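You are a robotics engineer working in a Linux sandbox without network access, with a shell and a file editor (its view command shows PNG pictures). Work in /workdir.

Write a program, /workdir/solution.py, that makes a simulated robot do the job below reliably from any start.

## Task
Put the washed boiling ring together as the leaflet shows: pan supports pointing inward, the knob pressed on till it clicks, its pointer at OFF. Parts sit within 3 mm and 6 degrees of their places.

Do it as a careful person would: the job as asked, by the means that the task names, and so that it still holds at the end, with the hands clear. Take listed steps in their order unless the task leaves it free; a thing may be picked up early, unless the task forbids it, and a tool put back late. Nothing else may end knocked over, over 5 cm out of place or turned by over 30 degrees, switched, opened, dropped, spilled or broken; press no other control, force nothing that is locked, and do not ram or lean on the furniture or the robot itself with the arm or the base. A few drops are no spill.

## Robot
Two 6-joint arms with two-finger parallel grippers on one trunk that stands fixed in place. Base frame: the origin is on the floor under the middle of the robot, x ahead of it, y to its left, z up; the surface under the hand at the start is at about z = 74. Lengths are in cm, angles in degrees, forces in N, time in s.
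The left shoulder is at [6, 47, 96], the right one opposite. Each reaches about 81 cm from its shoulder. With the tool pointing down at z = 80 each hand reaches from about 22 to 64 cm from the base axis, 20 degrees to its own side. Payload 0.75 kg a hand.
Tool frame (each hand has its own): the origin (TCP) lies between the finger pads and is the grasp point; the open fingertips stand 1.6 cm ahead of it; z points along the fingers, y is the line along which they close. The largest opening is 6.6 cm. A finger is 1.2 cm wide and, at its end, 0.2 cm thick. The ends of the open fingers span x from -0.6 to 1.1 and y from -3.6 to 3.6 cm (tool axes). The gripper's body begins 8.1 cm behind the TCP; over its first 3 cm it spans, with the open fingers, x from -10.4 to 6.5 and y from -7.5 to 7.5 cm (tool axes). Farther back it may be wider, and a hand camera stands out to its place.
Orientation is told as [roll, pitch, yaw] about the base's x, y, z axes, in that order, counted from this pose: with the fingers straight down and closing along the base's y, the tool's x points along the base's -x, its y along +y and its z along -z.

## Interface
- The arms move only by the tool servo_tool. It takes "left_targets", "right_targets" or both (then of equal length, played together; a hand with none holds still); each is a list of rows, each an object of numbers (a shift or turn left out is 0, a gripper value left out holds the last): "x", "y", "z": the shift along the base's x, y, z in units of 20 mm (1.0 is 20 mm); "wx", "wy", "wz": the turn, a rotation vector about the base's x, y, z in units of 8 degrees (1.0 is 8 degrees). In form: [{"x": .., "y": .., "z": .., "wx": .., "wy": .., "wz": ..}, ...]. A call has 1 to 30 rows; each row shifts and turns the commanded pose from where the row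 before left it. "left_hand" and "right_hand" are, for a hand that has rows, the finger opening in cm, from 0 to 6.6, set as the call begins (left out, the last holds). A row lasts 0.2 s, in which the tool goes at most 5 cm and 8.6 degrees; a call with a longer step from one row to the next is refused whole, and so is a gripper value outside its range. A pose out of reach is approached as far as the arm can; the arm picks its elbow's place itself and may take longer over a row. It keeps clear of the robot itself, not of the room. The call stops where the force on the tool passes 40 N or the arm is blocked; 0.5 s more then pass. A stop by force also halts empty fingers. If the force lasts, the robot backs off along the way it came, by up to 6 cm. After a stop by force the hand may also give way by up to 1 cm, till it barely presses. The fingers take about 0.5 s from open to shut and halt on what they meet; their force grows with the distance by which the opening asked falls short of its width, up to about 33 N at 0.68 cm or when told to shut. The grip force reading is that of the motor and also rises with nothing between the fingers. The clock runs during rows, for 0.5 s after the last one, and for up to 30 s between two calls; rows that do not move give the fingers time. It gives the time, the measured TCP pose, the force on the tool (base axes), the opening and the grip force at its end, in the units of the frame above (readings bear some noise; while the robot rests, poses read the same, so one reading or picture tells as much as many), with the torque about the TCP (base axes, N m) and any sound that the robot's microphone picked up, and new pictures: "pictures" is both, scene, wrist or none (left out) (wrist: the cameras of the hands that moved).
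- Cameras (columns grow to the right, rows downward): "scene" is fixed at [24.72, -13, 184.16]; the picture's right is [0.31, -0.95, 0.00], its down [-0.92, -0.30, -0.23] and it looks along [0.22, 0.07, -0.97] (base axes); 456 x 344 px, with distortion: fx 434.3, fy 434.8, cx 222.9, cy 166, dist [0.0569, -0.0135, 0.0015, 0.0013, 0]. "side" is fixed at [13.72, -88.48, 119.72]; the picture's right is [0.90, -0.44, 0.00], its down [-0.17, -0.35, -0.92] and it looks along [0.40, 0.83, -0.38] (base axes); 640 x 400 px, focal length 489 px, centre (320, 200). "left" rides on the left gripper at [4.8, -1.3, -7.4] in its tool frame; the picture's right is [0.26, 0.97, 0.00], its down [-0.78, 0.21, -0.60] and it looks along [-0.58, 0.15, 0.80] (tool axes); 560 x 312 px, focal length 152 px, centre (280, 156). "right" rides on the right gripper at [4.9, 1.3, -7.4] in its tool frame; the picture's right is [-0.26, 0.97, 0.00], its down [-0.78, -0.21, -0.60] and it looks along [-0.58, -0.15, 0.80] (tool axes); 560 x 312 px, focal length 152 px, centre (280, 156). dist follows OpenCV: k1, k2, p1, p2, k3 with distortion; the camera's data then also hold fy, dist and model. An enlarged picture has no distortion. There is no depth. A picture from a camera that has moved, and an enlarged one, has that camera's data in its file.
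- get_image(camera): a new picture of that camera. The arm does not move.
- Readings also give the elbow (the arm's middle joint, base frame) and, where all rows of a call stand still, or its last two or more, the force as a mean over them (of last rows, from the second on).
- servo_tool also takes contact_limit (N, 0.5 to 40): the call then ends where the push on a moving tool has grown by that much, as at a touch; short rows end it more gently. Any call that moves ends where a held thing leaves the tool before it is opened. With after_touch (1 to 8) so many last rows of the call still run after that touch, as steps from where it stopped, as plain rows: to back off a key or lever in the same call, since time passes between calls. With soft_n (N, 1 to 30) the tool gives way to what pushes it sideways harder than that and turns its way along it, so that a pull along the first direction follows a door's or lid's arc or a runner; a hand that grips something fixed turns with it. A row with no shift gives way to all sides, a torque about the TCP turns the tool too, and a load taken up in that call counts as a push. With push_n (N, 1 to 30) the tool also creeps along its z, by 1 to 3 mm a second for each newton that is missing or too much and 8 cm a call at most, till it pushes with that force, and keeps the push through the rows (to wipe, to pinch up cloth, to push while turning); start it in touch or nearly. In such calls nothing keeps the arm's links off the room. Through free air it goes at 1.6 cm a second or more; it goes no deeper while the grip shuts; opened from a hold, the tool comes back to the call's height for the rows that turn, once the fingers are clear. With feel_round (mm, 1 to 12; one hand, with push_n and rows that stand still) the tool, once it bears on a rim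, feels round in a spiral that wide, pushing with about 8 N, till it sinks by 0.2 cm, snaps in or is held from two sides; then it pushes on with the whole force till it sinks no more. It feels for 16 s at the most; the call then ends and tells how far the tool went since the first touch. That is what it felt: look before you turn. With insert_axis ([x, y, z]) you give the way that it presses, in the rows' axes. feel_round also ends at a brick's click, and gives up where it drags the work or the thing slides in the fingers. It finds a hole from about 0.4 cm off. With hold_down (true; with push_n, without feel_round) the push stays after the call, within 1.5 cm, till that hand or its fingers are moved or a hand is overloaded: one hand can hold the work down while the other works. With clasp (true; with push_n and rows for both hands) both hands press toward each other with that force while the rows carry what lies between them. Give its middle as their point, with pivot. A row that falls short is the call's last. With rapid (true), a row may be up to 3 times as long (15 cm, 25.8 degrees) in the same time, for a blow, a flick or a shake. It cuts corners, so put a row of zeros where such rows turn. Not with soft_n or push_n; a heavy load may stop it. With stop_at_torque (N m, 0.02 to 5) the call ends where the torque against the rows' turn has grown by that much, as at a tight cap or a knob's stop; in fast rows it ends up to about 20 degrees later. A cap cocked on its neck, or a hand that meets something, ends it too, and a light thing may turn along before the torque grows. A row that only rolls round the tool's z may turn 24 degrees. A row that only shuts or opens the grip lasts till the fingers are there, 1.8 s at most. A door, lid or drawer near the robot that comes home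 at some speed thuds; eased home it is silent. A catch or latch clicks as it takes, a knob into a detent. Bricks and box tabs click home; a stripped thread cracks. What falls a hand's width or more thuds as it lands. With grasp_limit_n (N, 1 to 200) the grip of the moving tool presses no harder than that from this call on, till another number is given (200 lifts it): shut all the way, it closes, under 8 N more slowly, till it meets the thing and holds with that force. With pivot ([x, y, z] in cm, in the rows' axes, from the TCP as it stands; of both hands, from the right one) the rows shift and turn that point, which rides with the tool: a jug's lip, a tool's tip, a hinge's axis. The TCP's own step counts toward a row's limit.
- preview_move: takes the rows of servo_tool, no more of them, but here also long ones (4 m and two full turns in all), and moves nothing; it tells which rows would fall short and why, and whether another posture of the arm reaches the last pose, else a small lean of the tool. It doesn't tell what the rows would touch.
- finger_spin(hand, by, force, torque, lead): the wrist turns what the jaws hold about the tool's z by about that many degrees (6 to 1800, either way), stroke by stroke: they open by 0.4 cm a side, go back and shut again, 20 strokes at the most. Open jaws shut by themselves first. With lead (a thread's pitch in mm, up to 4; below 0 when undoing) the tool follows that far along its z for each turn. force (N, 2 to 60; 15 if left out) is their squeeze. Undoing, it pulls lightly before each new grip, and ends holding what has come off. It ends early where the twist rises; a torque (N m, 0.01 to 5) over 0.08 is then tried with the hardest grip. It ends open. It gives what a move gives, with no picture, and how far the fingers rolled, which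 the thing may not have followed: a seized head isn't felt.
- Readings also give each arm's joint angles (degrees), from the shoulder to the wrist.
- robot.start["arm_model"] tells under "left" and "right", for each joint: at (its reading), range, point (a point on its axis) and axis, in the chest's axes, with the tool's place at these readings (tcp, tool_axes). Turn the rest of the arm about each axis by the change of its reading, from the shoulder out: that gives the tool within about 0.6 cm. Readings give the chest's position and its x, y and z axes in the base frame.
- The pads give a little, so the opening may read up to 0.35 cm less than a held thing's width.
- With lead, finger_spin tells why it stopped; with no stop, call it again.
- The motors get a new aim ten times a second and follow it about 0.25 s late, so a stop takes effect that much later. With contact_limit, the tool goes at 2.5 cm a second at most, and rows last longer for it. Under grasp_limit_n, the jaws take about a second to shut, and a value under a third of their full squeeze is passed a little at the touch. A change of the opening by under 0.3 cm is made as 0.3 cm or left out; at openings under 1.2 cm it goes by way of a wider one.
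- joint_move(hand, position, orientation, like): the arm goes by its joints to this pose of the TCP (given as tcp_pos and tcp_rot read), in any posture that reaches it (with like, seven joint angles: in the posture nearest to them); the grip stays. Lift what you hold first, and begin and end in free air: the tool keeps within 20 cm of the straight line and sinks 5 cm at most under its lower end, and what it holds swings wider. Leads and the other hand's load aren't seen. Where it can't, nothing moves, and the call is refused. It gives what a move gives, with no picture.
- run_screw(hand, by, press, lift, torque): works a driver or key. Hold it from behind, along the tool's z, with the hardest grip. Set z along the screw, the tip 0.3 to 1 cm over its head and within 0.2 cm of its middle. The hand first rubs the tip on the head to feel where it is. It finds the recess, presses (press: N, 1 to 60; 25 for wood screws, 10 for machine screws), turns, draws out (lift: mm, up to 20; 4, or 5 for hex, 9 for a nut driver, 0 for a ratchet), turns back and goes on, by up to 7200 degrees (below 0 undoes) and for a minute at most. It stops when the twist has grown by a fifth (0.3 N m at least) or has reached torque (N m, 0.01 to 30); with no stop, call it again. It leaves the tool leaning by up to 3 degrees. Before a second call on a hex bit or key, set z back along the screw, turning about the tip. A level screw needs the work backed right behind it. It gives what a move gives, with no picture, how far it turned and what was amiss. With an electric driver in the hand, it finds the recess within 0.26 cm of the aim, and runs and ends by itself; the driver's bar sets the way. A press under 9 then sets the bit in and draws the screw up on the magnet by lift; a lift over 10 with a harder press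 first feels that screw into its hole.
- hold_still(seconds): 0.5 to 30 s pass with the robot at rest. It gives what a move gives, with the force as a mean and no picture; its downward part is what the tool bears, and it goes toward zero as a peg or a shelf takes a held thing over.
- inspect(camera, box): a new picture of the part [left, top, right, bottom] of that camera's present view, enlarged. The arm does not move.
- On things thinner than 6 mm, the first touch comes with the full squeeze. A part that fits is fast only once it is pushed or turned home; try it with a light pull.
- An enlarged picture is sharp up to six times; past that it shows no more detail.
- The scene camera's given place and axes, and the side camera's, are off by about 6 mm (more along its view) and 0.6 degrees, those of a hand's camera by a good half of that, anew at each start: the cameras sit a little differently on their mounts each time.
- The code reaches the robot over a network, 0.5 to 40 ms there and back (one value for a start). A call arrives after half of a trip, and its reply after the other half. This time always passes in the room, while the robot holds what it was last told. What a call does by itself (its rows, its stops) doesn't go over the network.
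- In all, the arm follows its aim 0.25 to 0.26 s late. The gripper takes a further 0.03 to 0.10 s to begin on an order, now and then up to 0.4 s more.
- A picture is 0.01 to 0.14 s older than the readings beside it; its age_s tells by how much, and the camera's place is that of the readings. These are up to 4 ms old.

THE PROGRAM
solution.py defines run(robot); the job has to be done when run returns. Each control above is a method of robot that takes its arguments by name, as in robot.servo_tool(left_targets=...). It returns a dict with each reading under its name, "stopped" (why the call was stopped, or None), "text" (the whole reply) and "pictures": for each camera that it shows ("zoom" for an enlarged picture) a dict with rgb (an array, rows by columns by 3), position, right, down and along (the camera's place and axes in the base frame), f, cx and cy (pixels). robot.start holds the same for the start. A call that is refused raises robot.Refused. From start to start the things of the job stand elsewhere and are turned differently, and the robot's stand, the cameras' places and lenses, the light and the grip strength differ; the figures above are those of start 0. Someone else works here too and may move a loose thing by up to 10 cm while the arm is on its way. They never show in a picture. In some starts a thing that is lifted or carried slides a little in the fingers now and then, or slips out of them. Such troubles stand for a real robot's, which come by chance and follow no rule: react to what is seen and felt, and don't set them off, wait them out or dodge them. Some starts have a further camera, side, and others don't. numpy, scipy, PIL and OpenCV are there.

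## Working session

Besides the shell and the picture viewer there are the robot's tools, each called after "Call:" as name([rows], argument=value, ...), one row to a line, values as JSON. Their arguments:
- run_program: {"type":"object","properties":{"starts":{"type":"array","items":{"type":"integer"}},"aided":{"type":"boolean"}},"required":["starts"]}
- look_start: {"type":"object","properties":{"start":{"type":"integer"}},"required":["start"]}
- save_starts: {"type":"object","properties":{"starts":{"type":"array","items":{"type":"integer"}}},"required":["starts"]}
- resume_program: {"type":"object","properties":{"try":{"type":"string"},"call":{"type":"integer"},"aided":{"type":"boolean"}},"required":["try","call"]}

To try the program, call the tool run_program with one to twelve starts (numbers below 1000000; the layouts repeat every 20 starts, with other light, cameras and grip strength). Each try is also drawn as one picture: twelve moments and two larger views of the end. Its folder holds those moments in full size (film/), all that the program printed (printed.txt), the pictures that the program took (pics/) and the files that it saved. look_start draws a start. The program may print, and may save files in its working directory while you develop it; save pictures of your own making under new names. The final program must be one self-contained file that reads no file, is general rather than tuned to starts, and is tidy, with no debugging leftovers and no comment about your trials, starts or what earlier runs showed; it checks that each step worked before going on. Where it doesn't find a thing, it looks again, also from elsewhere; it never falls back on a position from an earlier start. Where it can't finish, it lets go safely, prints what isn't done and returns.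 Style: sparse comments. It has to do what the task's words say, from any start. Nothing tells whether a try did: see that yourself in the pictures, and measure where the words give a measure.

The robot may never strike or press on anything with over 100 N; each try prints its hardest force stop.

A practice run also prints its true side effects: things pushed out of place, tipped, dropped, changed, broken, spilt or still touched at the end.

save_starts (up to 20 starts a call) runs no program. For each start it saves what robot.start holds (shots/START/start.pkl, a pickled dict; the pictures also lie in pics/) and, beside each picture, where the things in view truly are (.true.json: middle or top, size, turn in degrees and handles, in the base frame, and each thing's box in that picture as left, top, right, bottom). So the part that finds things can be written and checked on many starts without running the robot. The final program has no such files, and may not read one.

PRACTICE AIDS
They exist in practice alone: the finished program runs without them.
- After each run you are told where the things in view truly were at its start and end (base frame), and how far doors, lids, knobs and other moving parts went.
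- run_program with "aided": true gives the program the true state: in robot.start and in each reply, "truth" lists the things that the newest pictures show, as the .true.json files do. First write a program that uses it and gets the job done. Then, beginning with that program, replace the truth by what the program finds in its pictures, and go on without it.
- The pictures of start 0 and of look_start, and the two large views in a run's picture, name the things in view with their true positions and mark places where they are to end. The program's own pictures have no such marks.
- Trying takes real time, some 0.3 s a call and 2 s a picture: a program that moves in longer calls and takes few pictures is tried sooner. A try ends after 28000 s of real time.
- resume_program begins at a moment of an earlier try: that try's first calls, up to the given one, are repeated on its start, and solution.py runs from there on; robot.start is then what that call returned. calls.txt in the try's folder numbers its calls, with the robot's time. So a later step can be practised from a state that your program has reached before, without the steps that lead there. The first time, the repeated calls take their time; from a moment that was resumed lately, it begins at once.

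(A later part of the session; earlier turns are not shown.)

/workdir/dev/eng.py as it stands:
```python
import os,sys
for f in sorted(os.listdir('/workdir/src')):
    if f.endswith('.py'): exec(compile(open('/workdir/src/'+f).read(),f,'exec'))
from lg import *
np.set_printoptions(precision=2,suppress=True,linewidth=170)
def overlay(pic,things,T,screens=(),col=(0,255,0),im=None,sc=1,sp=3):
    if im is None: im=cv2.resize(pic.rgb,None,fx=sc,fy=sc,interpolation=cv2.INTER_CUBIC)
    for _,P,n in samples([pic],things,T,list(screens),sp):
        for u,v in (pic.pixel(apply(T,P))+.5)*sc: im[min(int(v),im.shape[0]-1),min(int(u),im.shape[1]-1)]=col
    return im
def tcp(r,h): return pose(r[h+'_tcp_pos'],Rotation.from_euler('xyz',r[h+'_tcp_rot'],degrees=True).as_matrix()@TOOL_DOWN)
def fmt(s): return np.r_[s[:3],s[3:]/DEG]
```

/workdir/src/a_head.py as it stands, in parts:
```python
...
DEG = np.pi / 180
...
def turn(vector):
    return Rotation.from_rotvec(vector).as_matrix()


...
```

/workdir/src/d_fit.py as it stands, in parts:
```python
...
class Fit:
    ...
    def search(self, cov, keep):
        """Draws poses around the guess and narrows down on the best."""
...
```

```bash
cd /workdir/dev; cat > sup.py <<'E'
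import sys,re,glob
from eng import *
for d in sorted(sum([glob.glob('/workdir/runs/'+a) for a in sys.argv[1:]],[])):
    cur=None
    for l in open(d+'/dbg.txt'):
        if l.startswith('TAKE'):
            cur=' '.join(l.split()[3:8]) if 'pan sup' in l else None; out=[]; seat=False
        elif cur and l.startswith(' SEAT'): seat=True; where=re.search(r'yaw (\S+)',l).group(1)
        elif cur and seat and ('load #' in l or 'CHECK' in l) and 'err[' in l:
            e=np.array(re.search(r'err\[(.*?)\]',l).group(1).split(),float); yaw=float(re.search(r'tilt \S+ yaw (\S+)  TRUE',l).group(1))
            e=turn([0,0,-yaw*DEG])@e; out.append(('W' if 'WIDE' in l else '')+('C' if 'CHECK' in l else '')+'(%3.0f %3.0f %3.0f)'%tuple(e*100))
            if 'CHECK' in l: print(d[-11:].strip('/'),f'{cur:22s}',f'{where:>6s}',' '.join(out))
E
python sup.py '023*' '025*'
```

```text
023_start0 right lean -7 w 0.8      45.0 ( -4   9 -16) (  1  11 -23) ( -4  11 -20) ( -6   7 -16) C( -3  11   6)
023_start0 right lean 7 w 0.8      -45.0 ( -8  12 -20) ( -6  11 -23) (  1   6 -20) W(  8  12  -9) C(  2   5   3)
023_start0 right lean -21 w 0.8    135.0 ( -2   5 -27) ( -5  11 -22) ( -9   5 -16) ( -6   5 -26) C( -3   7  -2)
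023_start0 right lean -35 w 0.8   -135.0 (-13  11  -8) (-11   7 -18) (-11  12  -6) (-23  15 -16) C(-11  13  -2)
023_start2 right lean -14 w 0.8     45.0 ( -5 -12   0) ( -6   1   2) ( -3  -3  -1) ( -5  -9 -11) C(-10  -1   4)
023_start2 right lean 40 w 4.4     -45.0 W( 15  -6   7) ( 18  -5  14) ( 23 -11  15) ( 13  -3  14) C( 14 -10  22)
023_start2 right lean -39 w 4.4    135.0 (-33 -24  -5) (-11 -12  -6) ( -5  -2   4) (  4  -1  -9) C(-10 -18 -13)
023_start2 right lean -39 w 4.4    135.0 (-25 -18 -15) (-13  -5  -2) (  1   3   2) ( -0  -6  -8) C(-15 -15 -11)
023_start2 left lean 33 w 4.4     -135.0 W( -3  14   6) ( -3   9 -10) (-15  15   0) ( -7  13  -1) W( -2   8  -6) C(-14   9   4)
023_start2 right lean -39 w 4.4    135.0 (-30 -16  -8) ( -4  -8  -4) (  1   0   3) (  0  -6  -8) C( -6 -12  -9)
023_start3 right lean -14 w 0.8     45.0 (-11  -6   6) ( -8  -9  -6) ( -2  -2  -2) (  1  -7 -12) C( -6 -13   2)
023_start3 right lean -39 w 4.4    135.0 (-18 -23   0) (-17 -17   0) ( -1 -11  -2) ( -4 -11  -9) C(-13  -7   1)
023_start3 right lean 40 w 4.4     -45.0 (  3   0   2) ( -1  -4   3) (  6  -4   6) (  1 -12   1) C( 13  -9  18)
023_start3 left lean -39 w 4.4    -135.0 (-11  -4  17) ( -7   4   7) ( -1   4   4) ( 16   8   0) C( -7  -1   9)
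023_start4 right lean -7 w 0.8      45.0 ( -4  -6  -3) ( -7  -1 -13) ( -2  -9 -16) ( -8  -9 -18) C( -8  -1   7)
023_start4 right lean 33 w 4.4     -45.0 (  3 -21   0) ( -5  -8 -18) ( -4  -8 -15) W(-18 -17 -13) (-12 -14 -19) C( -9  -6 -12)
023_start4 right lean -39 w 4.4    135.0 ( -3 -13  10) (  1 -17   9) ( -1 -13   4) (  7 -22  -7) C(  3 -26  -1)
023_start4 left lean 33 w 4.4     -135.0 (-31   1 -18) (  2  -9 -15) ( -3 -16 -18) ( -3  -8 -22) C( -3  -5 -16)
023_start5 right lean -7 w 0.8      45.0 ( -4   4 -11) ( -3  11 -18) ( -1   4 -16) (  1  12 -32) C(-10  13   6)
023_start5 right lean -39 w 4.4    135.0 (-10 -14   1) ( -5 -13  -7) (  3   0  -2) (  4  -2  -9) C( -2  -6  -9)
023_start5 left lean -21 w 0.8     -45.0 ( -1   6  -3) ( -1   6  -5) ( -2  13 -10) ( -4   2 -14) C( -6   5   4)
023_start5 left lean -39 w 4.4    -135.0 ( -0  24  -8) ( -8  17   1) ( -6  15   0) (  9  17   9) C( -9   8   1)
025_start1 right lean -21 w 0.8     45.0 (  6   4 -19) (  3   0 -19) (  4  -2 -19) (  9   1 -23) C(  1   4  -5)
025_start1 left lean -7 w 0.8      -45.0 ( -2  -4 -16) (  1   4  -6) ( -5  -4  -6) (  7   1  -9) C(  3   9  -4)
025_start1 right lean -39 w 4.4    135.0 ( 25  13  17) ( 22   1  10) (  6   6   8) ( 11   2  11) ( 10  16   1) C( 15   4   8)
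025_start1 left lean -28 w 0.8    -135.0 ( -2  -1   6) ( -2   6   6) (-11   4  -2) ( -1   3  -6) C( -8   2   2)
025_start12 right lean -42 w 0.8     45.0 ( 12   4 -10) ( 14   6  -9) (  9   2   0) ( 12   2  -8) C(  3   4  -1)
025_start12 left lean -28 w 0.8     135.0 ( -5   1  -3) ( -7  -4 -10) ( -2   5  -9) ( -9   4 -13) W( -6  -1 -15) ( -4  -1 -24) ( -2  23 -22) ( -6   0 -17) (  4   5 -28) C( -4   6  -1)
025_start12 left lean -35 w 0.8    -135.0 ( -4   4  -4) ( -1   4  -1) ( -4   4  -3) ( -8   3  -7) C(-13   1  -4)
025_start7 right lean -21 w 0.8     45.0 ( -1  -1 -22) (  4  -4 -28) (  4   0 -20) (  9   4 -20) C( -3   4  -1)
025_start7 left lean -28 w 0.8    -135.0 ( -5  15  -8) (  3  -1  -6) ( -4   6  -8) ( -6  -1  -4) C( -8   6  -4)
025_start7 left lean -14 w 0.8     -45.0 (  6  -5  -2) ( -2  -4   0) ( -7  -3 -10) (  7  -3  -5) C(-11  -2   6)
025_start7 right lean -45 w 4.4    135.0 (  2  -5   6) ( -3  -5   4) (  3 -11   5) (  2  -8  -9) C(  9 -16  -4)
```

```bash
cd /workdir; wc -l src/*; cat src/a_head.py src/e_kin.py src/f_arm.py
```

```text
   77 src/a_head.py
  114 src/b_shapes.py
  166 src/c_models.py
  169 src/d_fit.py
   42 src/e_kin.py
  182 src/f_arm.py
  193 src/g_plan.py
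  132 src/h_scene.py
  389 src/i_job.py
 1464 total
"""Puts the boiling ring together: dish, head, large crown, cover ring, small crown, cap, supports, knob.

Edge models of the parts are fitted to the pictures. Poses are 4 x 4 matrices, lengths are in cm.
"""
import copy
from collections import namedtuple
from contextlib import suppress
from functools import cached_property

import cv2
import numpy as np
from scipy.spatial import ConvexHull
from scipy.spatial.transform import Rotation

DEG = np.pi / 180
UP = np.array([0., 0., 1.])
TOOL_DOWN = np.diag([-1., 1., -1.])
ALONE = np.eye(4)


def pose(at=(0, 0, 0), rot=None, yaw=0.):
    T = np.eye(4)
    T[:3, :3] = turn([0, 0, yaw * DEG]) if rot is None else rot
    T[:3, 3] = at
    return T


def turn(vector):
    return Rotation.from_rotvec(vector).as_matrix()


def inv(T):
    return pose(-T[:3, :3].T @ T[:3, 3], T[:3, :3].T)


def apply(T, points):
    return np.asarray(points, float) @ T[:3, :3].T + T[:3, 3]


def nudge(step):
    return pose(step[:3], turn(step[3:]))


def change(A, B):
    """Shift and rotation vector that lead from A to B, in A's axes."""
    D = inv(A) @ B
    return np.r_[D[:3, 3], Rotation.from_matrix(D[:3, :3]).as_rotvec()]


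def spread(shift, tilt, yaw=None):
    """Covariance of a pose from standard deviations in cm and degrees."""
    angles = np.r_[np.broadcast_to(tilt, 2), np.max(tilt) if yaw is None else yaw]
    return np.diag(np.r_[np.broadcast_to(shift, 3), angles * DEG] ** 2)


def carried(cov, T):
    """Covariance of X @ T from that of X."""
    R, t = T[:3, :3].T, T[:3, 3]
    A = np.block([[R, R @ np.cross(t, np.eye(3))], [np.zeros((3, 3)), R]])
    return A @ cov @ A.T


def yaw_of(T):
    return np.arctan2(T[1, 0], T[0, 0]) / DEG


def tilt_of(T):
    return np.arccos(np.clip(T[2, 2], -1, 1)) / DEG


def wrap(angle):
    return (angle + 180) % 360 - 180


def norm(v):
    return np.linalg.norm(v, axis=-1)


# ---------------------------------------------------------------- kinematics

UPPER_ARM, FOREARM, HAND = np.array([5.96, 30.]), 30., 19.98
SIDE = {'left': 1, 'right': -1}
LIMITS = np.array([[-175, -104, 2, -175, -105, -175], [175, 70, 178, 175, 126, 175]]) * DEG
AXES = np.array([UP, [0, 1, 0], [0, 1, 0], UP, [0, 1, 0], UP])


def shoulder(hand):
    return np.array([6., 47. * SIDE[hand], 96.])


def forward(hand, q):
    """The tool's pose and its Jacobian (base axes); every joint counts right-handed."""
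    links = [0 * UP, 0 * UP, [UPPER_ARM[0], 0, UPPER_ARM[1]], FOREARM * UP, 0 * UP, 0 * UP]
    T, points, axes = pose(shoulder(hand)), [], []
    for link, axis, angle in zip(links, AXES, q):
        T = T @ pose(link, turn(axis * angle))
        points.append(T[:3, 3])
        axes.append(T[:3, :3] @ axis)
    T = T @ pose(HAND * UP)
    return T, np.c_[np.cross(axes, T[:3, 3] - points), axes].T


def joints(hand, T):
    """Joint angles for tool poses (..., 4, 4), and how many cm the wrist could go farther."""
    wrist = T[..., :3, 3] - HAND * T[..., :3, 2] - shoulder(hand)
    upper, lean = norm(UPPER_ARM), np.arctan2(*UPPER_ARM)
    r, z, d = norm(wrist[..., :2]), wrist[..., 2], norm(wrist)
    bend = np.arccos(np.clip((d * d - upper ** 2 - FOREARM ** 2) / (2 * upper * FOREARM), -1, 1))
    q0 = np.arctan2(wrist[..., 1], wrist[..., 0])
    q1 = np.arctan2(r, z) - np.arctan2(FOREARM * np.sin(bend), upper + FOREARM * np.cos(bend)) - lean
    q2 = bend + lean
    arm = turn(q0[..., None] * UP) @ turn((q1 + q2)[..., None] * AXES[1])
    M = np.swapaxes(arm, -1, -2) @ T[..., :3, :3]
    q = np.stack([q0, q1, q2, np.arctan2(M[..., 1, 2], M[..., 0, 2]), np.arccos(M[..., 2, 2].clip(-1, 1)),
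                  np.arctan2(M[..., 2, 1], -M[..., 2, 0])], -1)
    lowest = LIMITS[1, 1] + lean
    low = FOREARM - np.hypot(r - upper * np.sin(lowest), z - upper * np.cos(lowest))
    return q, np.where(np.arctan2(r, z) > lowest, low, upper + FOREARM - d)



# ---------------------------------------------------------------- the arms

PLAY = np.array([.15, .8, .35, .08, .08, .1]) * DEG
SAG = np.array([0, -.9, -.6, 0, 0, 0]) * DEG


class Trouble(Exception):
    """A step didn't work out."""


class Arm:
    """Moves the fingertips by joint angles, making up for the joints' offsets and for their friction."""

    def __init__(self, robot, hand):
        self.robot, self.hand, self.reply = robot, hand, robot.start
        self.offsets, self.bias = np.zeros(6), SAG.copy()
        self.aim = self.read() + self.bias
        self.mount = inv(self.tips()) @ self.picture().camera
        self.wide, self.heard = OPEN, ''
        self.load = self.held = self.source = None

    def read(self):
        rot = Rotation.from_euler('xyz', self.reply[self.hand + '_tcp_rot'], degrees=True).as_matrix()
        return joints(self.hand, pose(self.reply[self.hand + '_tcp_pos'], rot @ TOOL_DOWN))[0]

    def angles(self):
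        return self.read() + self.offsets

    def tips(self):
        return forward(self.hand, self.angles())[0] @ TIPS

    def gap(self):
        return self.reply[self.hand + '_finger_gap']

    def empty(self):
        return self.gap() < .04

    def camera(self):
        return self.tips() @ self.mount

    def picture(self):
        return Picture(self.robot.get_image(camera=self.hand)['pictures'][self.hand])

    def look(self, *groups):
        """The hand's view, with an enlargement of each group of points."""
        self.reply = self.robot.hold_still(seconds=.5)
        whole = self.picture()
        pictures = [whole]
        for points in groups:
            uv = whole.pixel(apply(inv(self.camera()), points)).clip(0, whole.size)
            span = whole.size * np.clip(((np.ptp(uv, axis=0) + 24) / whole.size).max(), .25, .62)
            corner = ((uv.min(0) + uv.max(0) - span) / 2).clip(0, whole.size - span)
            frame = [int(a) for a in np.r_[corner, corner + span]]
            pictures.append(Picture(self.robot.inspect(camera=self.hand, box=frame)['pictures']['zoom']))
        return pictures

    def fingers(self):
        return finger_shapes(self.gap()), inv(self.mount)

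    def solve(self, tips):
        return joints(self.hand, tips @ inv(TIPS))[0]

    def send(self, aims, speed=3., gap=None, **options):
        rows = []
        for aim in aims:
            A, B = forward(self.hand, self.aim)[0], forward(self.hand, aim)[0]
            swing = Rotation.from_matrix(B[:3, :3] @ A[:3, :3].T).as_rotvec() / DEG
            step = np.r_[(B - A)[:3, 3] / 2, swing / 8]
            count = int(max(norm(step[:3]) * 2 / speed, norm(step[3:]))) + 1
            rows += [dict(zip(('x', 'y', 'z', 'wx', 'wy', 'wz'), map(float, step / count)))] * count
            self.aim = aim
        if gap is not None:
            options[self.hand + '_hand'] = float(gap)
        for i in range(0, len(rows), 30):
            self.reply = self.robot.servo_tool(**{self.hand + '_targets': rows[i:i + 30]}, **options)
            self.heard += str(self.reply.get('heard', ''))
            if self.reply['stopped']:
                self.aim = self.read() + self.bias
                raise Trouble(f"the {self.hand} arm stopped: {self.reply['stopped']}")

    def follow(self, path, speed=3., gap=None, touching=False):
        """Goes through these joint angles; a joint that turns back first has its play taken up."""
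        start = last = self.read()
        aims, slack, way = [], self.aim - start - self.bias, np.zeros(6)
        for goal in np.array(path) - self.offsets:
            moving = abs(goal - last) > np.where(slack * (goal - last) < 0, .03 * DEG + .15 * PLAY, .02 * DEG)
            way = np.where(moving, np.sign(goal - last), way)
            slack = np.where(moving, way * PLAY, slack)
            if not aims:
                aims.append(last + self.bias + slack)
            last = np.where(moving, goal, last)
            aims.append(last + self.bias + slack)
        self.send(aims + aims[-1:], speed, gap)
        if not touching:
            now = self.read()
            lag = self.aim - now
            self.bias = np.where(abs(now - start) > .2 * DEG, lag - way * PLAY,
                                 np.clip(self.bias, lag - PLAY, lag + PLAY))

    def line(self, goal, speed=2., touching=False):
        """Goes straight to the goal, as far as the reach allows."""
        start = self.tips()
        step = change(start, goal)
        count = int(max(norm(step[:3]) / 1.5, norm(step[3:]) / (5 * DEG))) + 1
        self.follow([self.solve(in_reach(self.hand, start @ nudge(step * (i + 1) / count))) for i in range(count)],
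                    speed, touching=touching)

    def grip(self, gap):
        self.send([self.aim] * 4, gap=gap)

    def release(self):
        """Opens by stages, so that the load settles without being dragged, and draws back."""
        self.send([self.read() + self.bias])
        for gap in (self.gap() + .35, self.gap() + .9, self.wide):
            self.grip(min(gap, self.wide))
        self.load = None
        self.line(pose(.5 * UP) @ self.tips() @ BACK, .8)

    def shifted(self, aim, shift):
        return joints(self.hand, pose(shift) @ forward(self.hand, aim)[0])[0]

    def feel(self):
        """Feels round for the way in; where the call doesn't end by itself, its push is taken off again."""
        with suppress(Trouble):
            self.send([self.aim] * 5, push_n=8, feel_round=3, insert_axis=[0, 0, -1])
            at_ease = self.read() + self.bias
            self.aim = self.shifted(at_ease, -1.2 * UP)
            self.send([at_ease])

    def clicked(self):
        return 'snap' in self.heard or 'click' in self.heard

    def push_home(self):
        """Pushes down by small steps, giving way sideways, until it clicks; then takes the push off."""
        start = self.aim
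        for _ in range(24):
            force = np.array(self.reply[self.hand + '_force'])
            if self.clicked() or norm(force) > 37:
                break
            self.send([self.shifted(self.aim, [*.01 * force[:2], -.25 if force[2] < 26 else -.12])] * 3)
        self.send([start], .4)

    def trim(self, goal, point):
        """Joint angles that bring this point of the hand to its goal, sparing the joints with much play."""
        q, now = self.angles(), self.tips()
        tool, J = forward(self.hand, q)
        J[:3] += np.cross(J[3:].T, apply(now, point) - tool[:3, 3]).T
        miss = np.r_[apply(goal, point) - apply(now, point), now[:3, :3] @ change(now, goal)[3:]]
        weight = 1 / np.array([.015, .015, .06, .7 * DEG, .7 * DEG, .7 * DEG])
        A = np.vstack([J * weight[:, None], np.diag(1 / (np.array([1, .15, .3, .4, .6, .6]) * DEG))])
        return q + np.linalg.lstsq(A, np.r_[miss * weight, np.zeros(6)], rcond=None)[0]

    def swing(self, point):
        """How this point of the hand moves for each radian of the shoulder's lifting joint."""
        return np.cross(forward(self.hand, self.angles())[1][3:, 1], apply(self.tips(), point) - shoulder(self.hand))

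    def settle(self, goal, point=(0, 0, 0), above=0., within=(.07, .15), tries=7):
        """Brings this point of the hand onto the arc on which the shoulder alone lowers it to its goal."""
        for attempt in range(tries + 1):
            way = self.swing(point)
            height = (apply(self.tips(), point) - apply(goal, point))[2] - above
            aim = pose(way / way[2] * (above + (height if abs(height) < within[1] else 0))) @ goal
            miss = apply(aim, point) - apply(self.tips(), point)
            far = norm(miss) > .5 or norm(change(aim, self.tips())[3:]) > 1.5 * DEG
            if not far and norm(miss) < within[0] * (1 + attempt / 10):
                return True
            if attempt < tries:
                self.follow([self.solve(aim) if far else self.trim(aim, point)], speed=1.)
        return False

    def dip(self, point, level, beyond=.8):
        """Lowers this point of the hand to a level by the shoulder alone, which keeps it on its course."""
        start, rate = self.angles(), np.eye(6)[1] / self.swing(point)[2]
        step = (level - apply(self.tips(), point)[2]) * rate
        self.follow([start + step * t for t in (.33, .67, 1)], touching=True)
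        for _ in range(3):
            short = min(apply(self.tips(), point)[2] - level, beyond, .45)
            if short > .12:
                self.send([self.aim - short * rate] * 2)
                beyond -= short
```

```bash
cd /workdir; cat src/g_plan.py src/h_scene.py
```

```text
# ---------------------------------------------------------------- planning

BACK = pose([0, 0, -3.5])
DETOUR = 1.5
TURNS = np.array([pose(yaw=a) for a in range(0, 360, 10)])
Move = namedtuple('Move', 'cost planner hand grip turn end final')

# A support that is out of reach square on is pinched askew; the closing fingers turn it straight.
SKEWS = np.array(box((-20, -10, 0, 10, 20), (0,), range(-45, 46, 15)))
SLANTS = np.array([pose(rot=turn(skew * DEG)) for skew in SKEWS])
SLANT_COST = 2.5 + norm(SKEWS / [10, 1, 15]) ** 2 / 3


class Part:
    """seat: its pose on the body once it is put on; failed: hands and grips with which moving it went wrong."""

    def __init__(self, kind, place):
        self.kind, self.pose, self.seat, self.failed = kind, place, None, []


STAND = Part(Kind('stand', [], [lump(70, 82.3, half=(17.5, 70))], [], [], None, 0, 0, is_round=False), np.eye(4))


def corners(part, place=None):
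    return apply(part.pose if place is None else place, part.kind.points)


def alike(a, b, shift=2., angle=30):
    """Whether two parts are of one kind and lie in about the same way."""
    axes = slice(2 * a.kind.is_round, 3)
    return (a.kind is b.kind and norm(apply(a.pose, a.kind.middle) - apply(b.pose, a.kind.middle)) < shift
            and norm((a.pose - b.pose)[:3, axes].T).max() < angle * DEG)


def placed(parts, shift):
    return [Part(p.kind, shift @ p.pose) for p in parts]


def moved(balls, T):
    centres = balls[:, :3] @ np.swapaxes(T[..., :3, :3], -1, -2) + T[..., None, :3, 3]
    return np.concatenate([centres, balls[:, 3:] + 0 * centres[..., :1]], -1)


def arm_balls(hand, tips, gap):
    """Balls that cover hand and forearm; the first eight lie on the fingers' ends."""
    q = joints(hand, tips @ inv(TIPS))[0]
    elbow = shoulder(hand) + turn(q[..., :1] * UP) @ turn(q[..., 1:2] * AXES[1]) @ [UPPER_ARM[0], 0, UPPER_ARM[1]]
    balls = moved(hand_balls(gap), tips)
    elbow = np.concatenate([elbow, 4 + 0 * elbow[..., :1]], -1)[..., None, :]
    return np.concatenate([balls, balls[..., -1:, :] + np.c_[[.2, .4, .6]] * (elbow - balls[..., -1:, :])], -2)


def clearance(balls, parts):
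    """How near any of the balls (..., n, 4) comes to the parts, 6 cm at most."""
    least = np.full(balls.shape[:-1], 6.)
    for part in parts:
        near = norm(balls[..., :3] - apply(part.pose, part.kind.middle)) - balls[..., 3] < part.kind.radius + 6
        for T, half, radius in part.kind.lumps if near.any() else ():
            p = abs(apply(inv(part.pose @ T), balls[near][:, :3])) - half
            plan = norm(p[:, :2].clip(0)) + p[:, :2].max(1).clip(None, 0) - radius
            p = np.c_[plan, p[:, 2]]
            least[near] = np.minimum(least[near], norm(p.clip(0)) + p.max(1).clip(None, 0) - balls[near][:, 3])
    return least.min(-1)


def gap_between(a, b):
    return min(clearance(moved(a.kind.balls, a.pose), [b]), clearance(moved(b.kind.balls, b.pose), [a]))


def strain(hand, tips):
    """What a pose costs the arm: grows toward the end of its reach and of its wrist's range."""
    q, margin = joints(hand, tips @ inv(TIPS))
    q = q / DEG
    slack = np.stack([(margin - .5) / 1.2, (q[..., 4] - 12) / 6, (118 - q[..., 4]) / 6,
                      (105 - abs(q[..., 3])) / 15, (168 - abs(q[..., 5])) / 5])
    return np.where(slack.min(0) > 0, [2, 1, 1, 1, 1] @ np.exp(-slack.clip(0)), np.inf) + (q[..., 5] / 300) ** 2


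def in_reach(hand, tips):
    """The pose, drawn toward the shoulder as far as is needed."""
    tips = tips.copy()
    inward = (shoulder(hand) - tips[:3, 3] + 21 * tips[:3, 2]) * [1, 1, 0]
    for _ in range(150):
        if joints(hand, tips @ inv(TIPS))[1] > .3:
            break
        tips[:3, 3] += .2 * inward / norm(inward)
    return tips


def free_spots(part, others, body, area):
    """Level places on the deck, or on the table within the area, where the part may rest for a while."""
    kind, rng = part.kind, np.random.RandomState(0)
    rests = kind.rests[:1] if tilt_of(part.pose) < 45 else kind.rests
    count = 400 if kind.is_round else 5000
    spots = np.array([pose([x, y, body[2, 3]], yaw=a) @ rests[i % len(rests)]
                      for i, (x, y, a) in enumerate(rng.uniform([28, -33, 0], [60, 33, 360], (count, 3)))])
    on_deck = (abs(moved(kind.balls, inv(body) @ spots)[..., :2] + [3, 0]) < [15, 12]).all((1, 2))
    spots[~on_deck, 2, 3] += TABLE
    balls = moved(kind.balls, spots)
    inside = (balls[..., :2] @ area[:, :2].T + area[:, 2]).max((1, 2)) < -1
    room = np.minimum(clearance(balls + [0, 0, 1.6, 0], others),
                      clearance(balls, [p for p in others if p.kind is not BODY]))
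    return spots[(on_deck | inside) & (room > 1.4)]


class Planner:
    """Works out by which hands, grips and stops on the way a part gets to one of the seats."""

    def __init__(self, part, seats, parts, body, area):
        self.part, self.kind, self.seats, self.body, self.area = part, part.kind, np.array(seats), body, area
        self.others = [p for p in parts if p is not part]
        self.holds = [(hand, grip) for hand in SIDE for grip in part.kind.grips]
        self.turns = TURNS if part.kind.is_round else TURNS[:1]
        self.extra = np.array([grip.cost + sum(h == hand and norm(change(g.tips, grip.tips)[3:]) < 20 * DEG
                                               for h, g in part.failed) for hand, grip in self.holds])

    def handling(self, hand, grip, places, bottom, seating):
        """What it costs to take or leave the part at each of these places with this hand and grip."""
        tips, table = pose(.35 * (seating and self.kind.ledge) * UP) @ places @ grip.tips, self.body[2, 3] + TABLE
        rise = self.kind.entry - self.kind.seat + 1.5 if seating else 3
        balls = hand_balls(grip.gap)
        low = tips[:, 2, 3:] + tips[:, 2, :3] @ balls[:, :3].T - balls[:, 3]
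        good = np.flatnonzero((low[:, :8].min(1) > bottom) & (low[:, 8:].min(1) > table - .2) & (tips[:, 2, 2] < 0))
        cost = np.full(len(places), np.inf)
        if len(good):
            stages = np.stack([tips[good], tips[good] @ BACK, pose(rise * UP) @ tips[good]])
            cost[good] = (strain(hand, stages.reshape(-1, 4, 4)).reshape(3, -1).max(0)
                          + (np.arccos(-tips[good, 2, 2].clip(-1)) / (50 * DEG)) ** 3)
            stages, good = stages[:, np.isfinite(cost[good])], good[np.isfinite(cost[good])]
        if len(good):
            balls = arm_balls(hand, stages.reshape(-1, 4, 4), grip.gap)
            ends, rest = balls[:, :8], balls[:, 8:]
            room = np.min([clearance(rest, self.others + [STAND]), (rest @ [0, 0, 1, -1]).min(1) - table + .5,
                           clearance(ends, [p for p in self.others if p.seat is None]) + .2], 0).reshape(3, -1).min(0)
            cost[good] += np.where(room > .3, 2.5 * np.exp(-(room.clip(0) - .3) / .6), np.inf)
            if not seating:
                cost[good] += 4 * (clearance(ends, self.others).reshape(3, -1).min(0) < .1)
        return cost

    def costs(self, holds, places, seating=False):
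        """By hold, place and turn of the part about its own axis."""
        turned = (places[:, None] @ self.turns).reshape(-1, 4, 4)
        bottom = moved(self.kind.balls, turned)[..., 2].min(1)
        cost = [self.handling(*hold, turned, bottom, seating) for hold in holds]
        return np.reshape(cost, (len(holds), len(places), len(self.turns)))

    @cached_property
    def relays(self):
        """Spots for a stop on the way, what each hold costs there, and what it costs to go on from each."""
        spots = free_spots(self.part, self.others, self.body, self.area)[:30 if self.kind.is_round else 1500]
        stays = self.costs(self.holds, spots)
        stay = stays.min(2)
        onward = direct = self.costs(self.holds, self.seats, True).min((1, 2))
        for _ in range(2):
            worth = (stay + (self.extra + onward)[:, None]).min(0) + DETOUR
            onward = np.minimum(direct, (stay + worth).min(1, initial=np.inf))
        return spots, stays, worth

    @cached_property
    def takes(self):
        """For each hold: what it costs to take the part, and the turn of the part that the hand aims at."""
        found, bottom = [], corners(self.part)[:, 2].min()
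        for (hand, grip), extra in zip(self.holds, self.extra):
            cost, turns = self.handling(hand, grip, self.part.pose @ self.turns, bottom, False), self.turns
            if np.isinf(cost.min()) and self.kind is SUPPORT and grip.width < 1 and tilt_of(self.part.pose) < 10:
                turns = pose(grip.tips[:3, 3]) @ SLANTS @ pose(-grip.tips[:3, 3])
                wide = Grip(grip.tips, grip.width, OPEN)
                cost = self.handling(hand, wide, self.part.pose @ turns, bottom, False) + SLANT_COST
            found.append((cost.min() + extra, turns[cost.argmin()]))
        return found

    def move(self, relay, hold=None):
        """The best next move: with any hand and grip, or on with the hold that the part is in."""
        holds, takes = ([hold], [(0, ALONE)]) if hold else (self.holds, self.takes)
        places, puts = self.seats, self.costs(holds, self.seats, True)
        if relay:
            spots, stays, worth = self.relays
            stays = self.costs(holds, spots) if hold else stays
            places, puts = np.vstack([places, spots]), np.hstack([puts, stays + worth[:, None]])
        total = np.array([cost for cost, _ in takes])[:, None, None] + puts
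        i, j, k = np.unravel_index(total.argmin(), total.shape)
        return Move(total.min(), self, *holds[i], takes[i][1], places[j] @ self.turns[k], j < len(self.seats))


def best_move(planners, hold=None):
    """The cheapest move of any of these parts; stops on the way are weighed only where the direct way is dear."""
    for relay in (False, True):
        move = min((planner.move(relay, hold) for planner in planners), key=lambda m: m.cost)
        if move.cost < (np.inf if relay else DETOUR + .5):
            return move
    raise Trouble(f'no grip brings the {planners[0].kind.name} to its seat')


# ---------------------------------------------------------------- the view from above

AREA = np.array([[20., -62.], [86., 66.]])
SCALE = 8.


def overhead(robot, name, table, camera=None):
    """What a camera would show if it looked straight down, pieced together from enlargements."""
    whole = Picture(robot.get_image(camera=name)['pictures'][name])
    camera = whole.camera if camera is None else camera
    eye = camera[:3, 3]
    size = ((AREA[1] - AREA[0])[::-1] * SCALE).astype(int)
    centre = (AREA[1] - eye[:2])[::-1] * SCALE
    u, v = np.meshgrid(np.arange(size[0]) + .5, np.arange(size[1]) + .5)
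    ground = np.dstack([AREA[1, 0] - v / SCALE, AREA[1, 1] - u / SCALE, table + 0 * u])

    def warped(picture):
        uv = picture.pixel(apply(inv(camera), ground)).astype(np.float32)
        rgb = cv2.remap(picture.rgb, uv, None, cv2.INTER_CUBIC, borderMode=cv2.BORDER_REPLICATE)
        return rgb.astype(np.float32), np.minimum(uv, picture.size - 1 - uv).min(2).clip(0, 25), uv

    coarse, shown, uv = warped(whole)
    low, high = uv[shown > 0].min(0), uv[shown > 0].max(0)
    span = whole.size * min(whole.f / (eye[2] - table) / SCALE, .6)
    corners = [np.linspace(a, max(a, b - s), int((b - a - s) / (.88 * s)) + 2) for a, b, s in zip(low, high, span)]
    total, weights = coarse * 1e-3, np.full(shown.shape, 1e-3)
    for corner in np.stack(np.meshgrid(*corners), -1).reshape(-1, 2):
        if ((uv > corner + .06 * span) & (uv < corner + .94 * span)).all(2).sum() > 500:
            frame = [int(a) for a in np.r_[corner, np.minimum(corner + span, whole.size)].round()]
            tile, weight, _ = warped(Picture(robot.inspect(camera=name, box=frame)['pictures']['zoom']))
            fair = (weight > 0) & (shown > 0) & (tile.max(2) < 245) & (coarse.max(2) < 245)
            total += tile * coarse[fair].mean(0) / tile[fair].mean(0) * weight[..., None]
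            weights += weight
    return Picture(dict(rgb=(total / weights[..., None]).clip(0, 255).astype(np.uint8), position=eye,
                        right=[0, -1, 0], down=[-1, 0, 0], along=-UP, f=SCALE * (eye[2] - table),
                        cx=centre[0], cy=centre[1]))


class Survey:
    """Finds things in the view from above."""

    def __init__(self, view):
        self.view, self.eye = view, inv(view.camera)
        rgb = cv2.GaussianBlur(view.rgb.astype(np.float32), (0, 0), 1) + 4
        r, g, b = (rgb / np.median(rgb[np.ptp(rgb, axis=2) < .25 * rgb.max(2)], 0)).transpose(2, 0, 1)
        warm, red = (((r - b) / r - .25) / .15).clip(0, 1), ((.62 - g / r) / .1).clip(0, 1)
        self.floor = cv2.morphologyEx((cv2.blur(warm, (15, 15)) > .5).astype(np.uint8), cv2.MORPH_OPEN,
                                      np.ones((45, 45), np.uint8))
        top = np.where((self.floor == 0) & (g > .55), g, 1)
        local = cv2.medianBlur((top[::8, ::8] * 100).clip(1, 255).astype(np.uint8), 31)
        dark = ((.85 - g * 100 / cv2.resize(local, g.shape[::-1])) / .2).clip(0, 1)
        self.colours = {'dark': dark * (1 - warm), 'grey': (1 - dark) * (1 - warm),
                        'brass': warm * (1 - red), 'red': warm * red}

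    def correct(self, fix):
        self.view.camera = fix @ self.view.camera
        self.eye = inv(self.view.camera)

    def tint(self, kind, points):
        return self.view.read(self.colours[kind.colour], points).mean(-1) if kind.colour else 0

    def outline(self, points):
        mask = np.zeros(self.floor.shape, np.uint8)
        cv2.fillConvexPoly(mask, cv2.convexHull(self.view.pixel(apply(self.eye, points)).astype(np.int32)), 1)
        return mask

    def candidates(self, kind, rests, level, free, count, block=16, coarse=1):
        """The best places on a grid for a thing that rests in one of these ways on the free part of a level."""
        steps = np.arange(-block / 2, block / 2, .1 + .4 * coarse)
        grid = np.stack(np.meshgrid(steps, steps, 0), -1).reshape(-1, 3)
        found = []
        for middle in box(*(np.arange(a, b - 4, block) + block / 2 for a, b in AREA.T), (level,)):
            shifts = grid[self.view.read(free, apply(self.eye, grid + middle)) > 0]
            for rest in rests if len(shifts) else ():
                T, offset = self.eye @ pose(middle) @ rest, (shifts @ self.eye[:3, :3].T)[:, None]
                for _, points, normals in samples([self.view], [(kind.shapes, ALONE)], T, [], kind.radius + 2):
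                    score = self.view.nearness(apply(T, points) + offset, normals, coarse).mean(1)
                    score += .25 * self.tint(kind, apply(T, kind.core) + offset)
                    found += [(score[i], pose(shifts[i] + middle) @ rest) for i in np.argsort(-score)[:12]]
        chosen = []
        for _, T in sorted(found, key=lambda f: -f[0])[:1500]:
            if len(chosen) < count and all(norm(change(C, T) * [1, 1, 1, 3, 3, 3]) > 2 for C in chosen):
                chosen.append(T)
        return chosen

    def fit(self, kind, guess, cov, beside):
        """A score and the refined place."""
        screens = [(p.kind.shapes, self.eye @ p.pose) for p in beside]
        fit = Fit([self.view], [(kind.shapes, ALONE)], self.eye @ guess, kind.doubt(guess, cov), screens, tries=0)
        place = self.view.camera @ fit.pose
        score = fit.match * min(1, fit.count / 40) + .5 * self.tint(kind, apply(fit.pose, kind.core))
        if kind.colour not in (None, 'grey'):
            shape = self.outline(apply(place, kind.points))
            halo = cv2.dilate(shape, np.ones((25, 25), np.uint8)) > cv2.dilate(shape, np.ones((11, 11), np.uint8))
            score -= .6 * self.colours[kind.colour][halo].sum() / (halo.sum() + 1)
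        return score, place

    def body(self, table, fitted):
        """The body's place; fitted are the parts that sit on it."""
        rests = [pose(yaw=a) for a in range(-60, 61, 4)]
        score, place = max((self.fit(BODY, T, spread([.7, .7, 1], .6, 3), placed(fitted, T))
                            for T in self.candidates(BODY, rests, table - TABLE, 1 - self.floor, 4, 64, 2)),
                           key=lambda f: f[0])
        return place if score > .5 else None

    def parts(self, wanted, body, known, former, refuted):
        """Gives the best fitting places to the wanted kinds, none of them overlapping another or a known thing."""
        deck = self.outline(apply(body, box((-18.9, 13), (-13, 13), (0,))))
        free = 1 - np.max([self.floor] + [self.outline(corners(p)) for p in known if p.kind is not BODY], 0)
        found = []
        for kind in dict.fromkeys(wanted):
            for rest in kind.rests:
                rests = [pose(yaw=a) @ rest for a in range(0, 360, 360 if kind.is_round else 15)]
                for level, mask in ((TABLE, free > deck), (0, free & deck)):
                    usual = rest is kind.rests[0] and level == TABLE
                    for T in self.candidates(kind, rests, body[2, 3] + level, mask, 3 + 4 * usual * wanted.count(kind)):
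                        score, place = self.fit(kind, T, spread([.4, .4, .15], .5, 6), known)
                        if all(gap_between(Part(kind, place), other) > -.4 for other in known):
                            found.append((score + .1 * usual, Part(kind, place)))
        for part in former:
            if part.kind in wanted and not any(alike(part, other) for other in known):
                score, place = self.fit(part.kind, part.pose, spread([.3, .3, .15], 1, 3), known)
                found.append((score + .05, Part(part.kind, place)))
        parts = []
        for score, part in sorted(found, key=lambda f: -f[0]):
            if (score > .9 and [p.kind for p in parts].count(part.kind) < wanted.count(part.kind)
                    and all(gap_between(part, other) > -.4 for other in parts)
                    and not any(alike(part, other) for other in refuted)):
                parts.append(part)
        return parts
```

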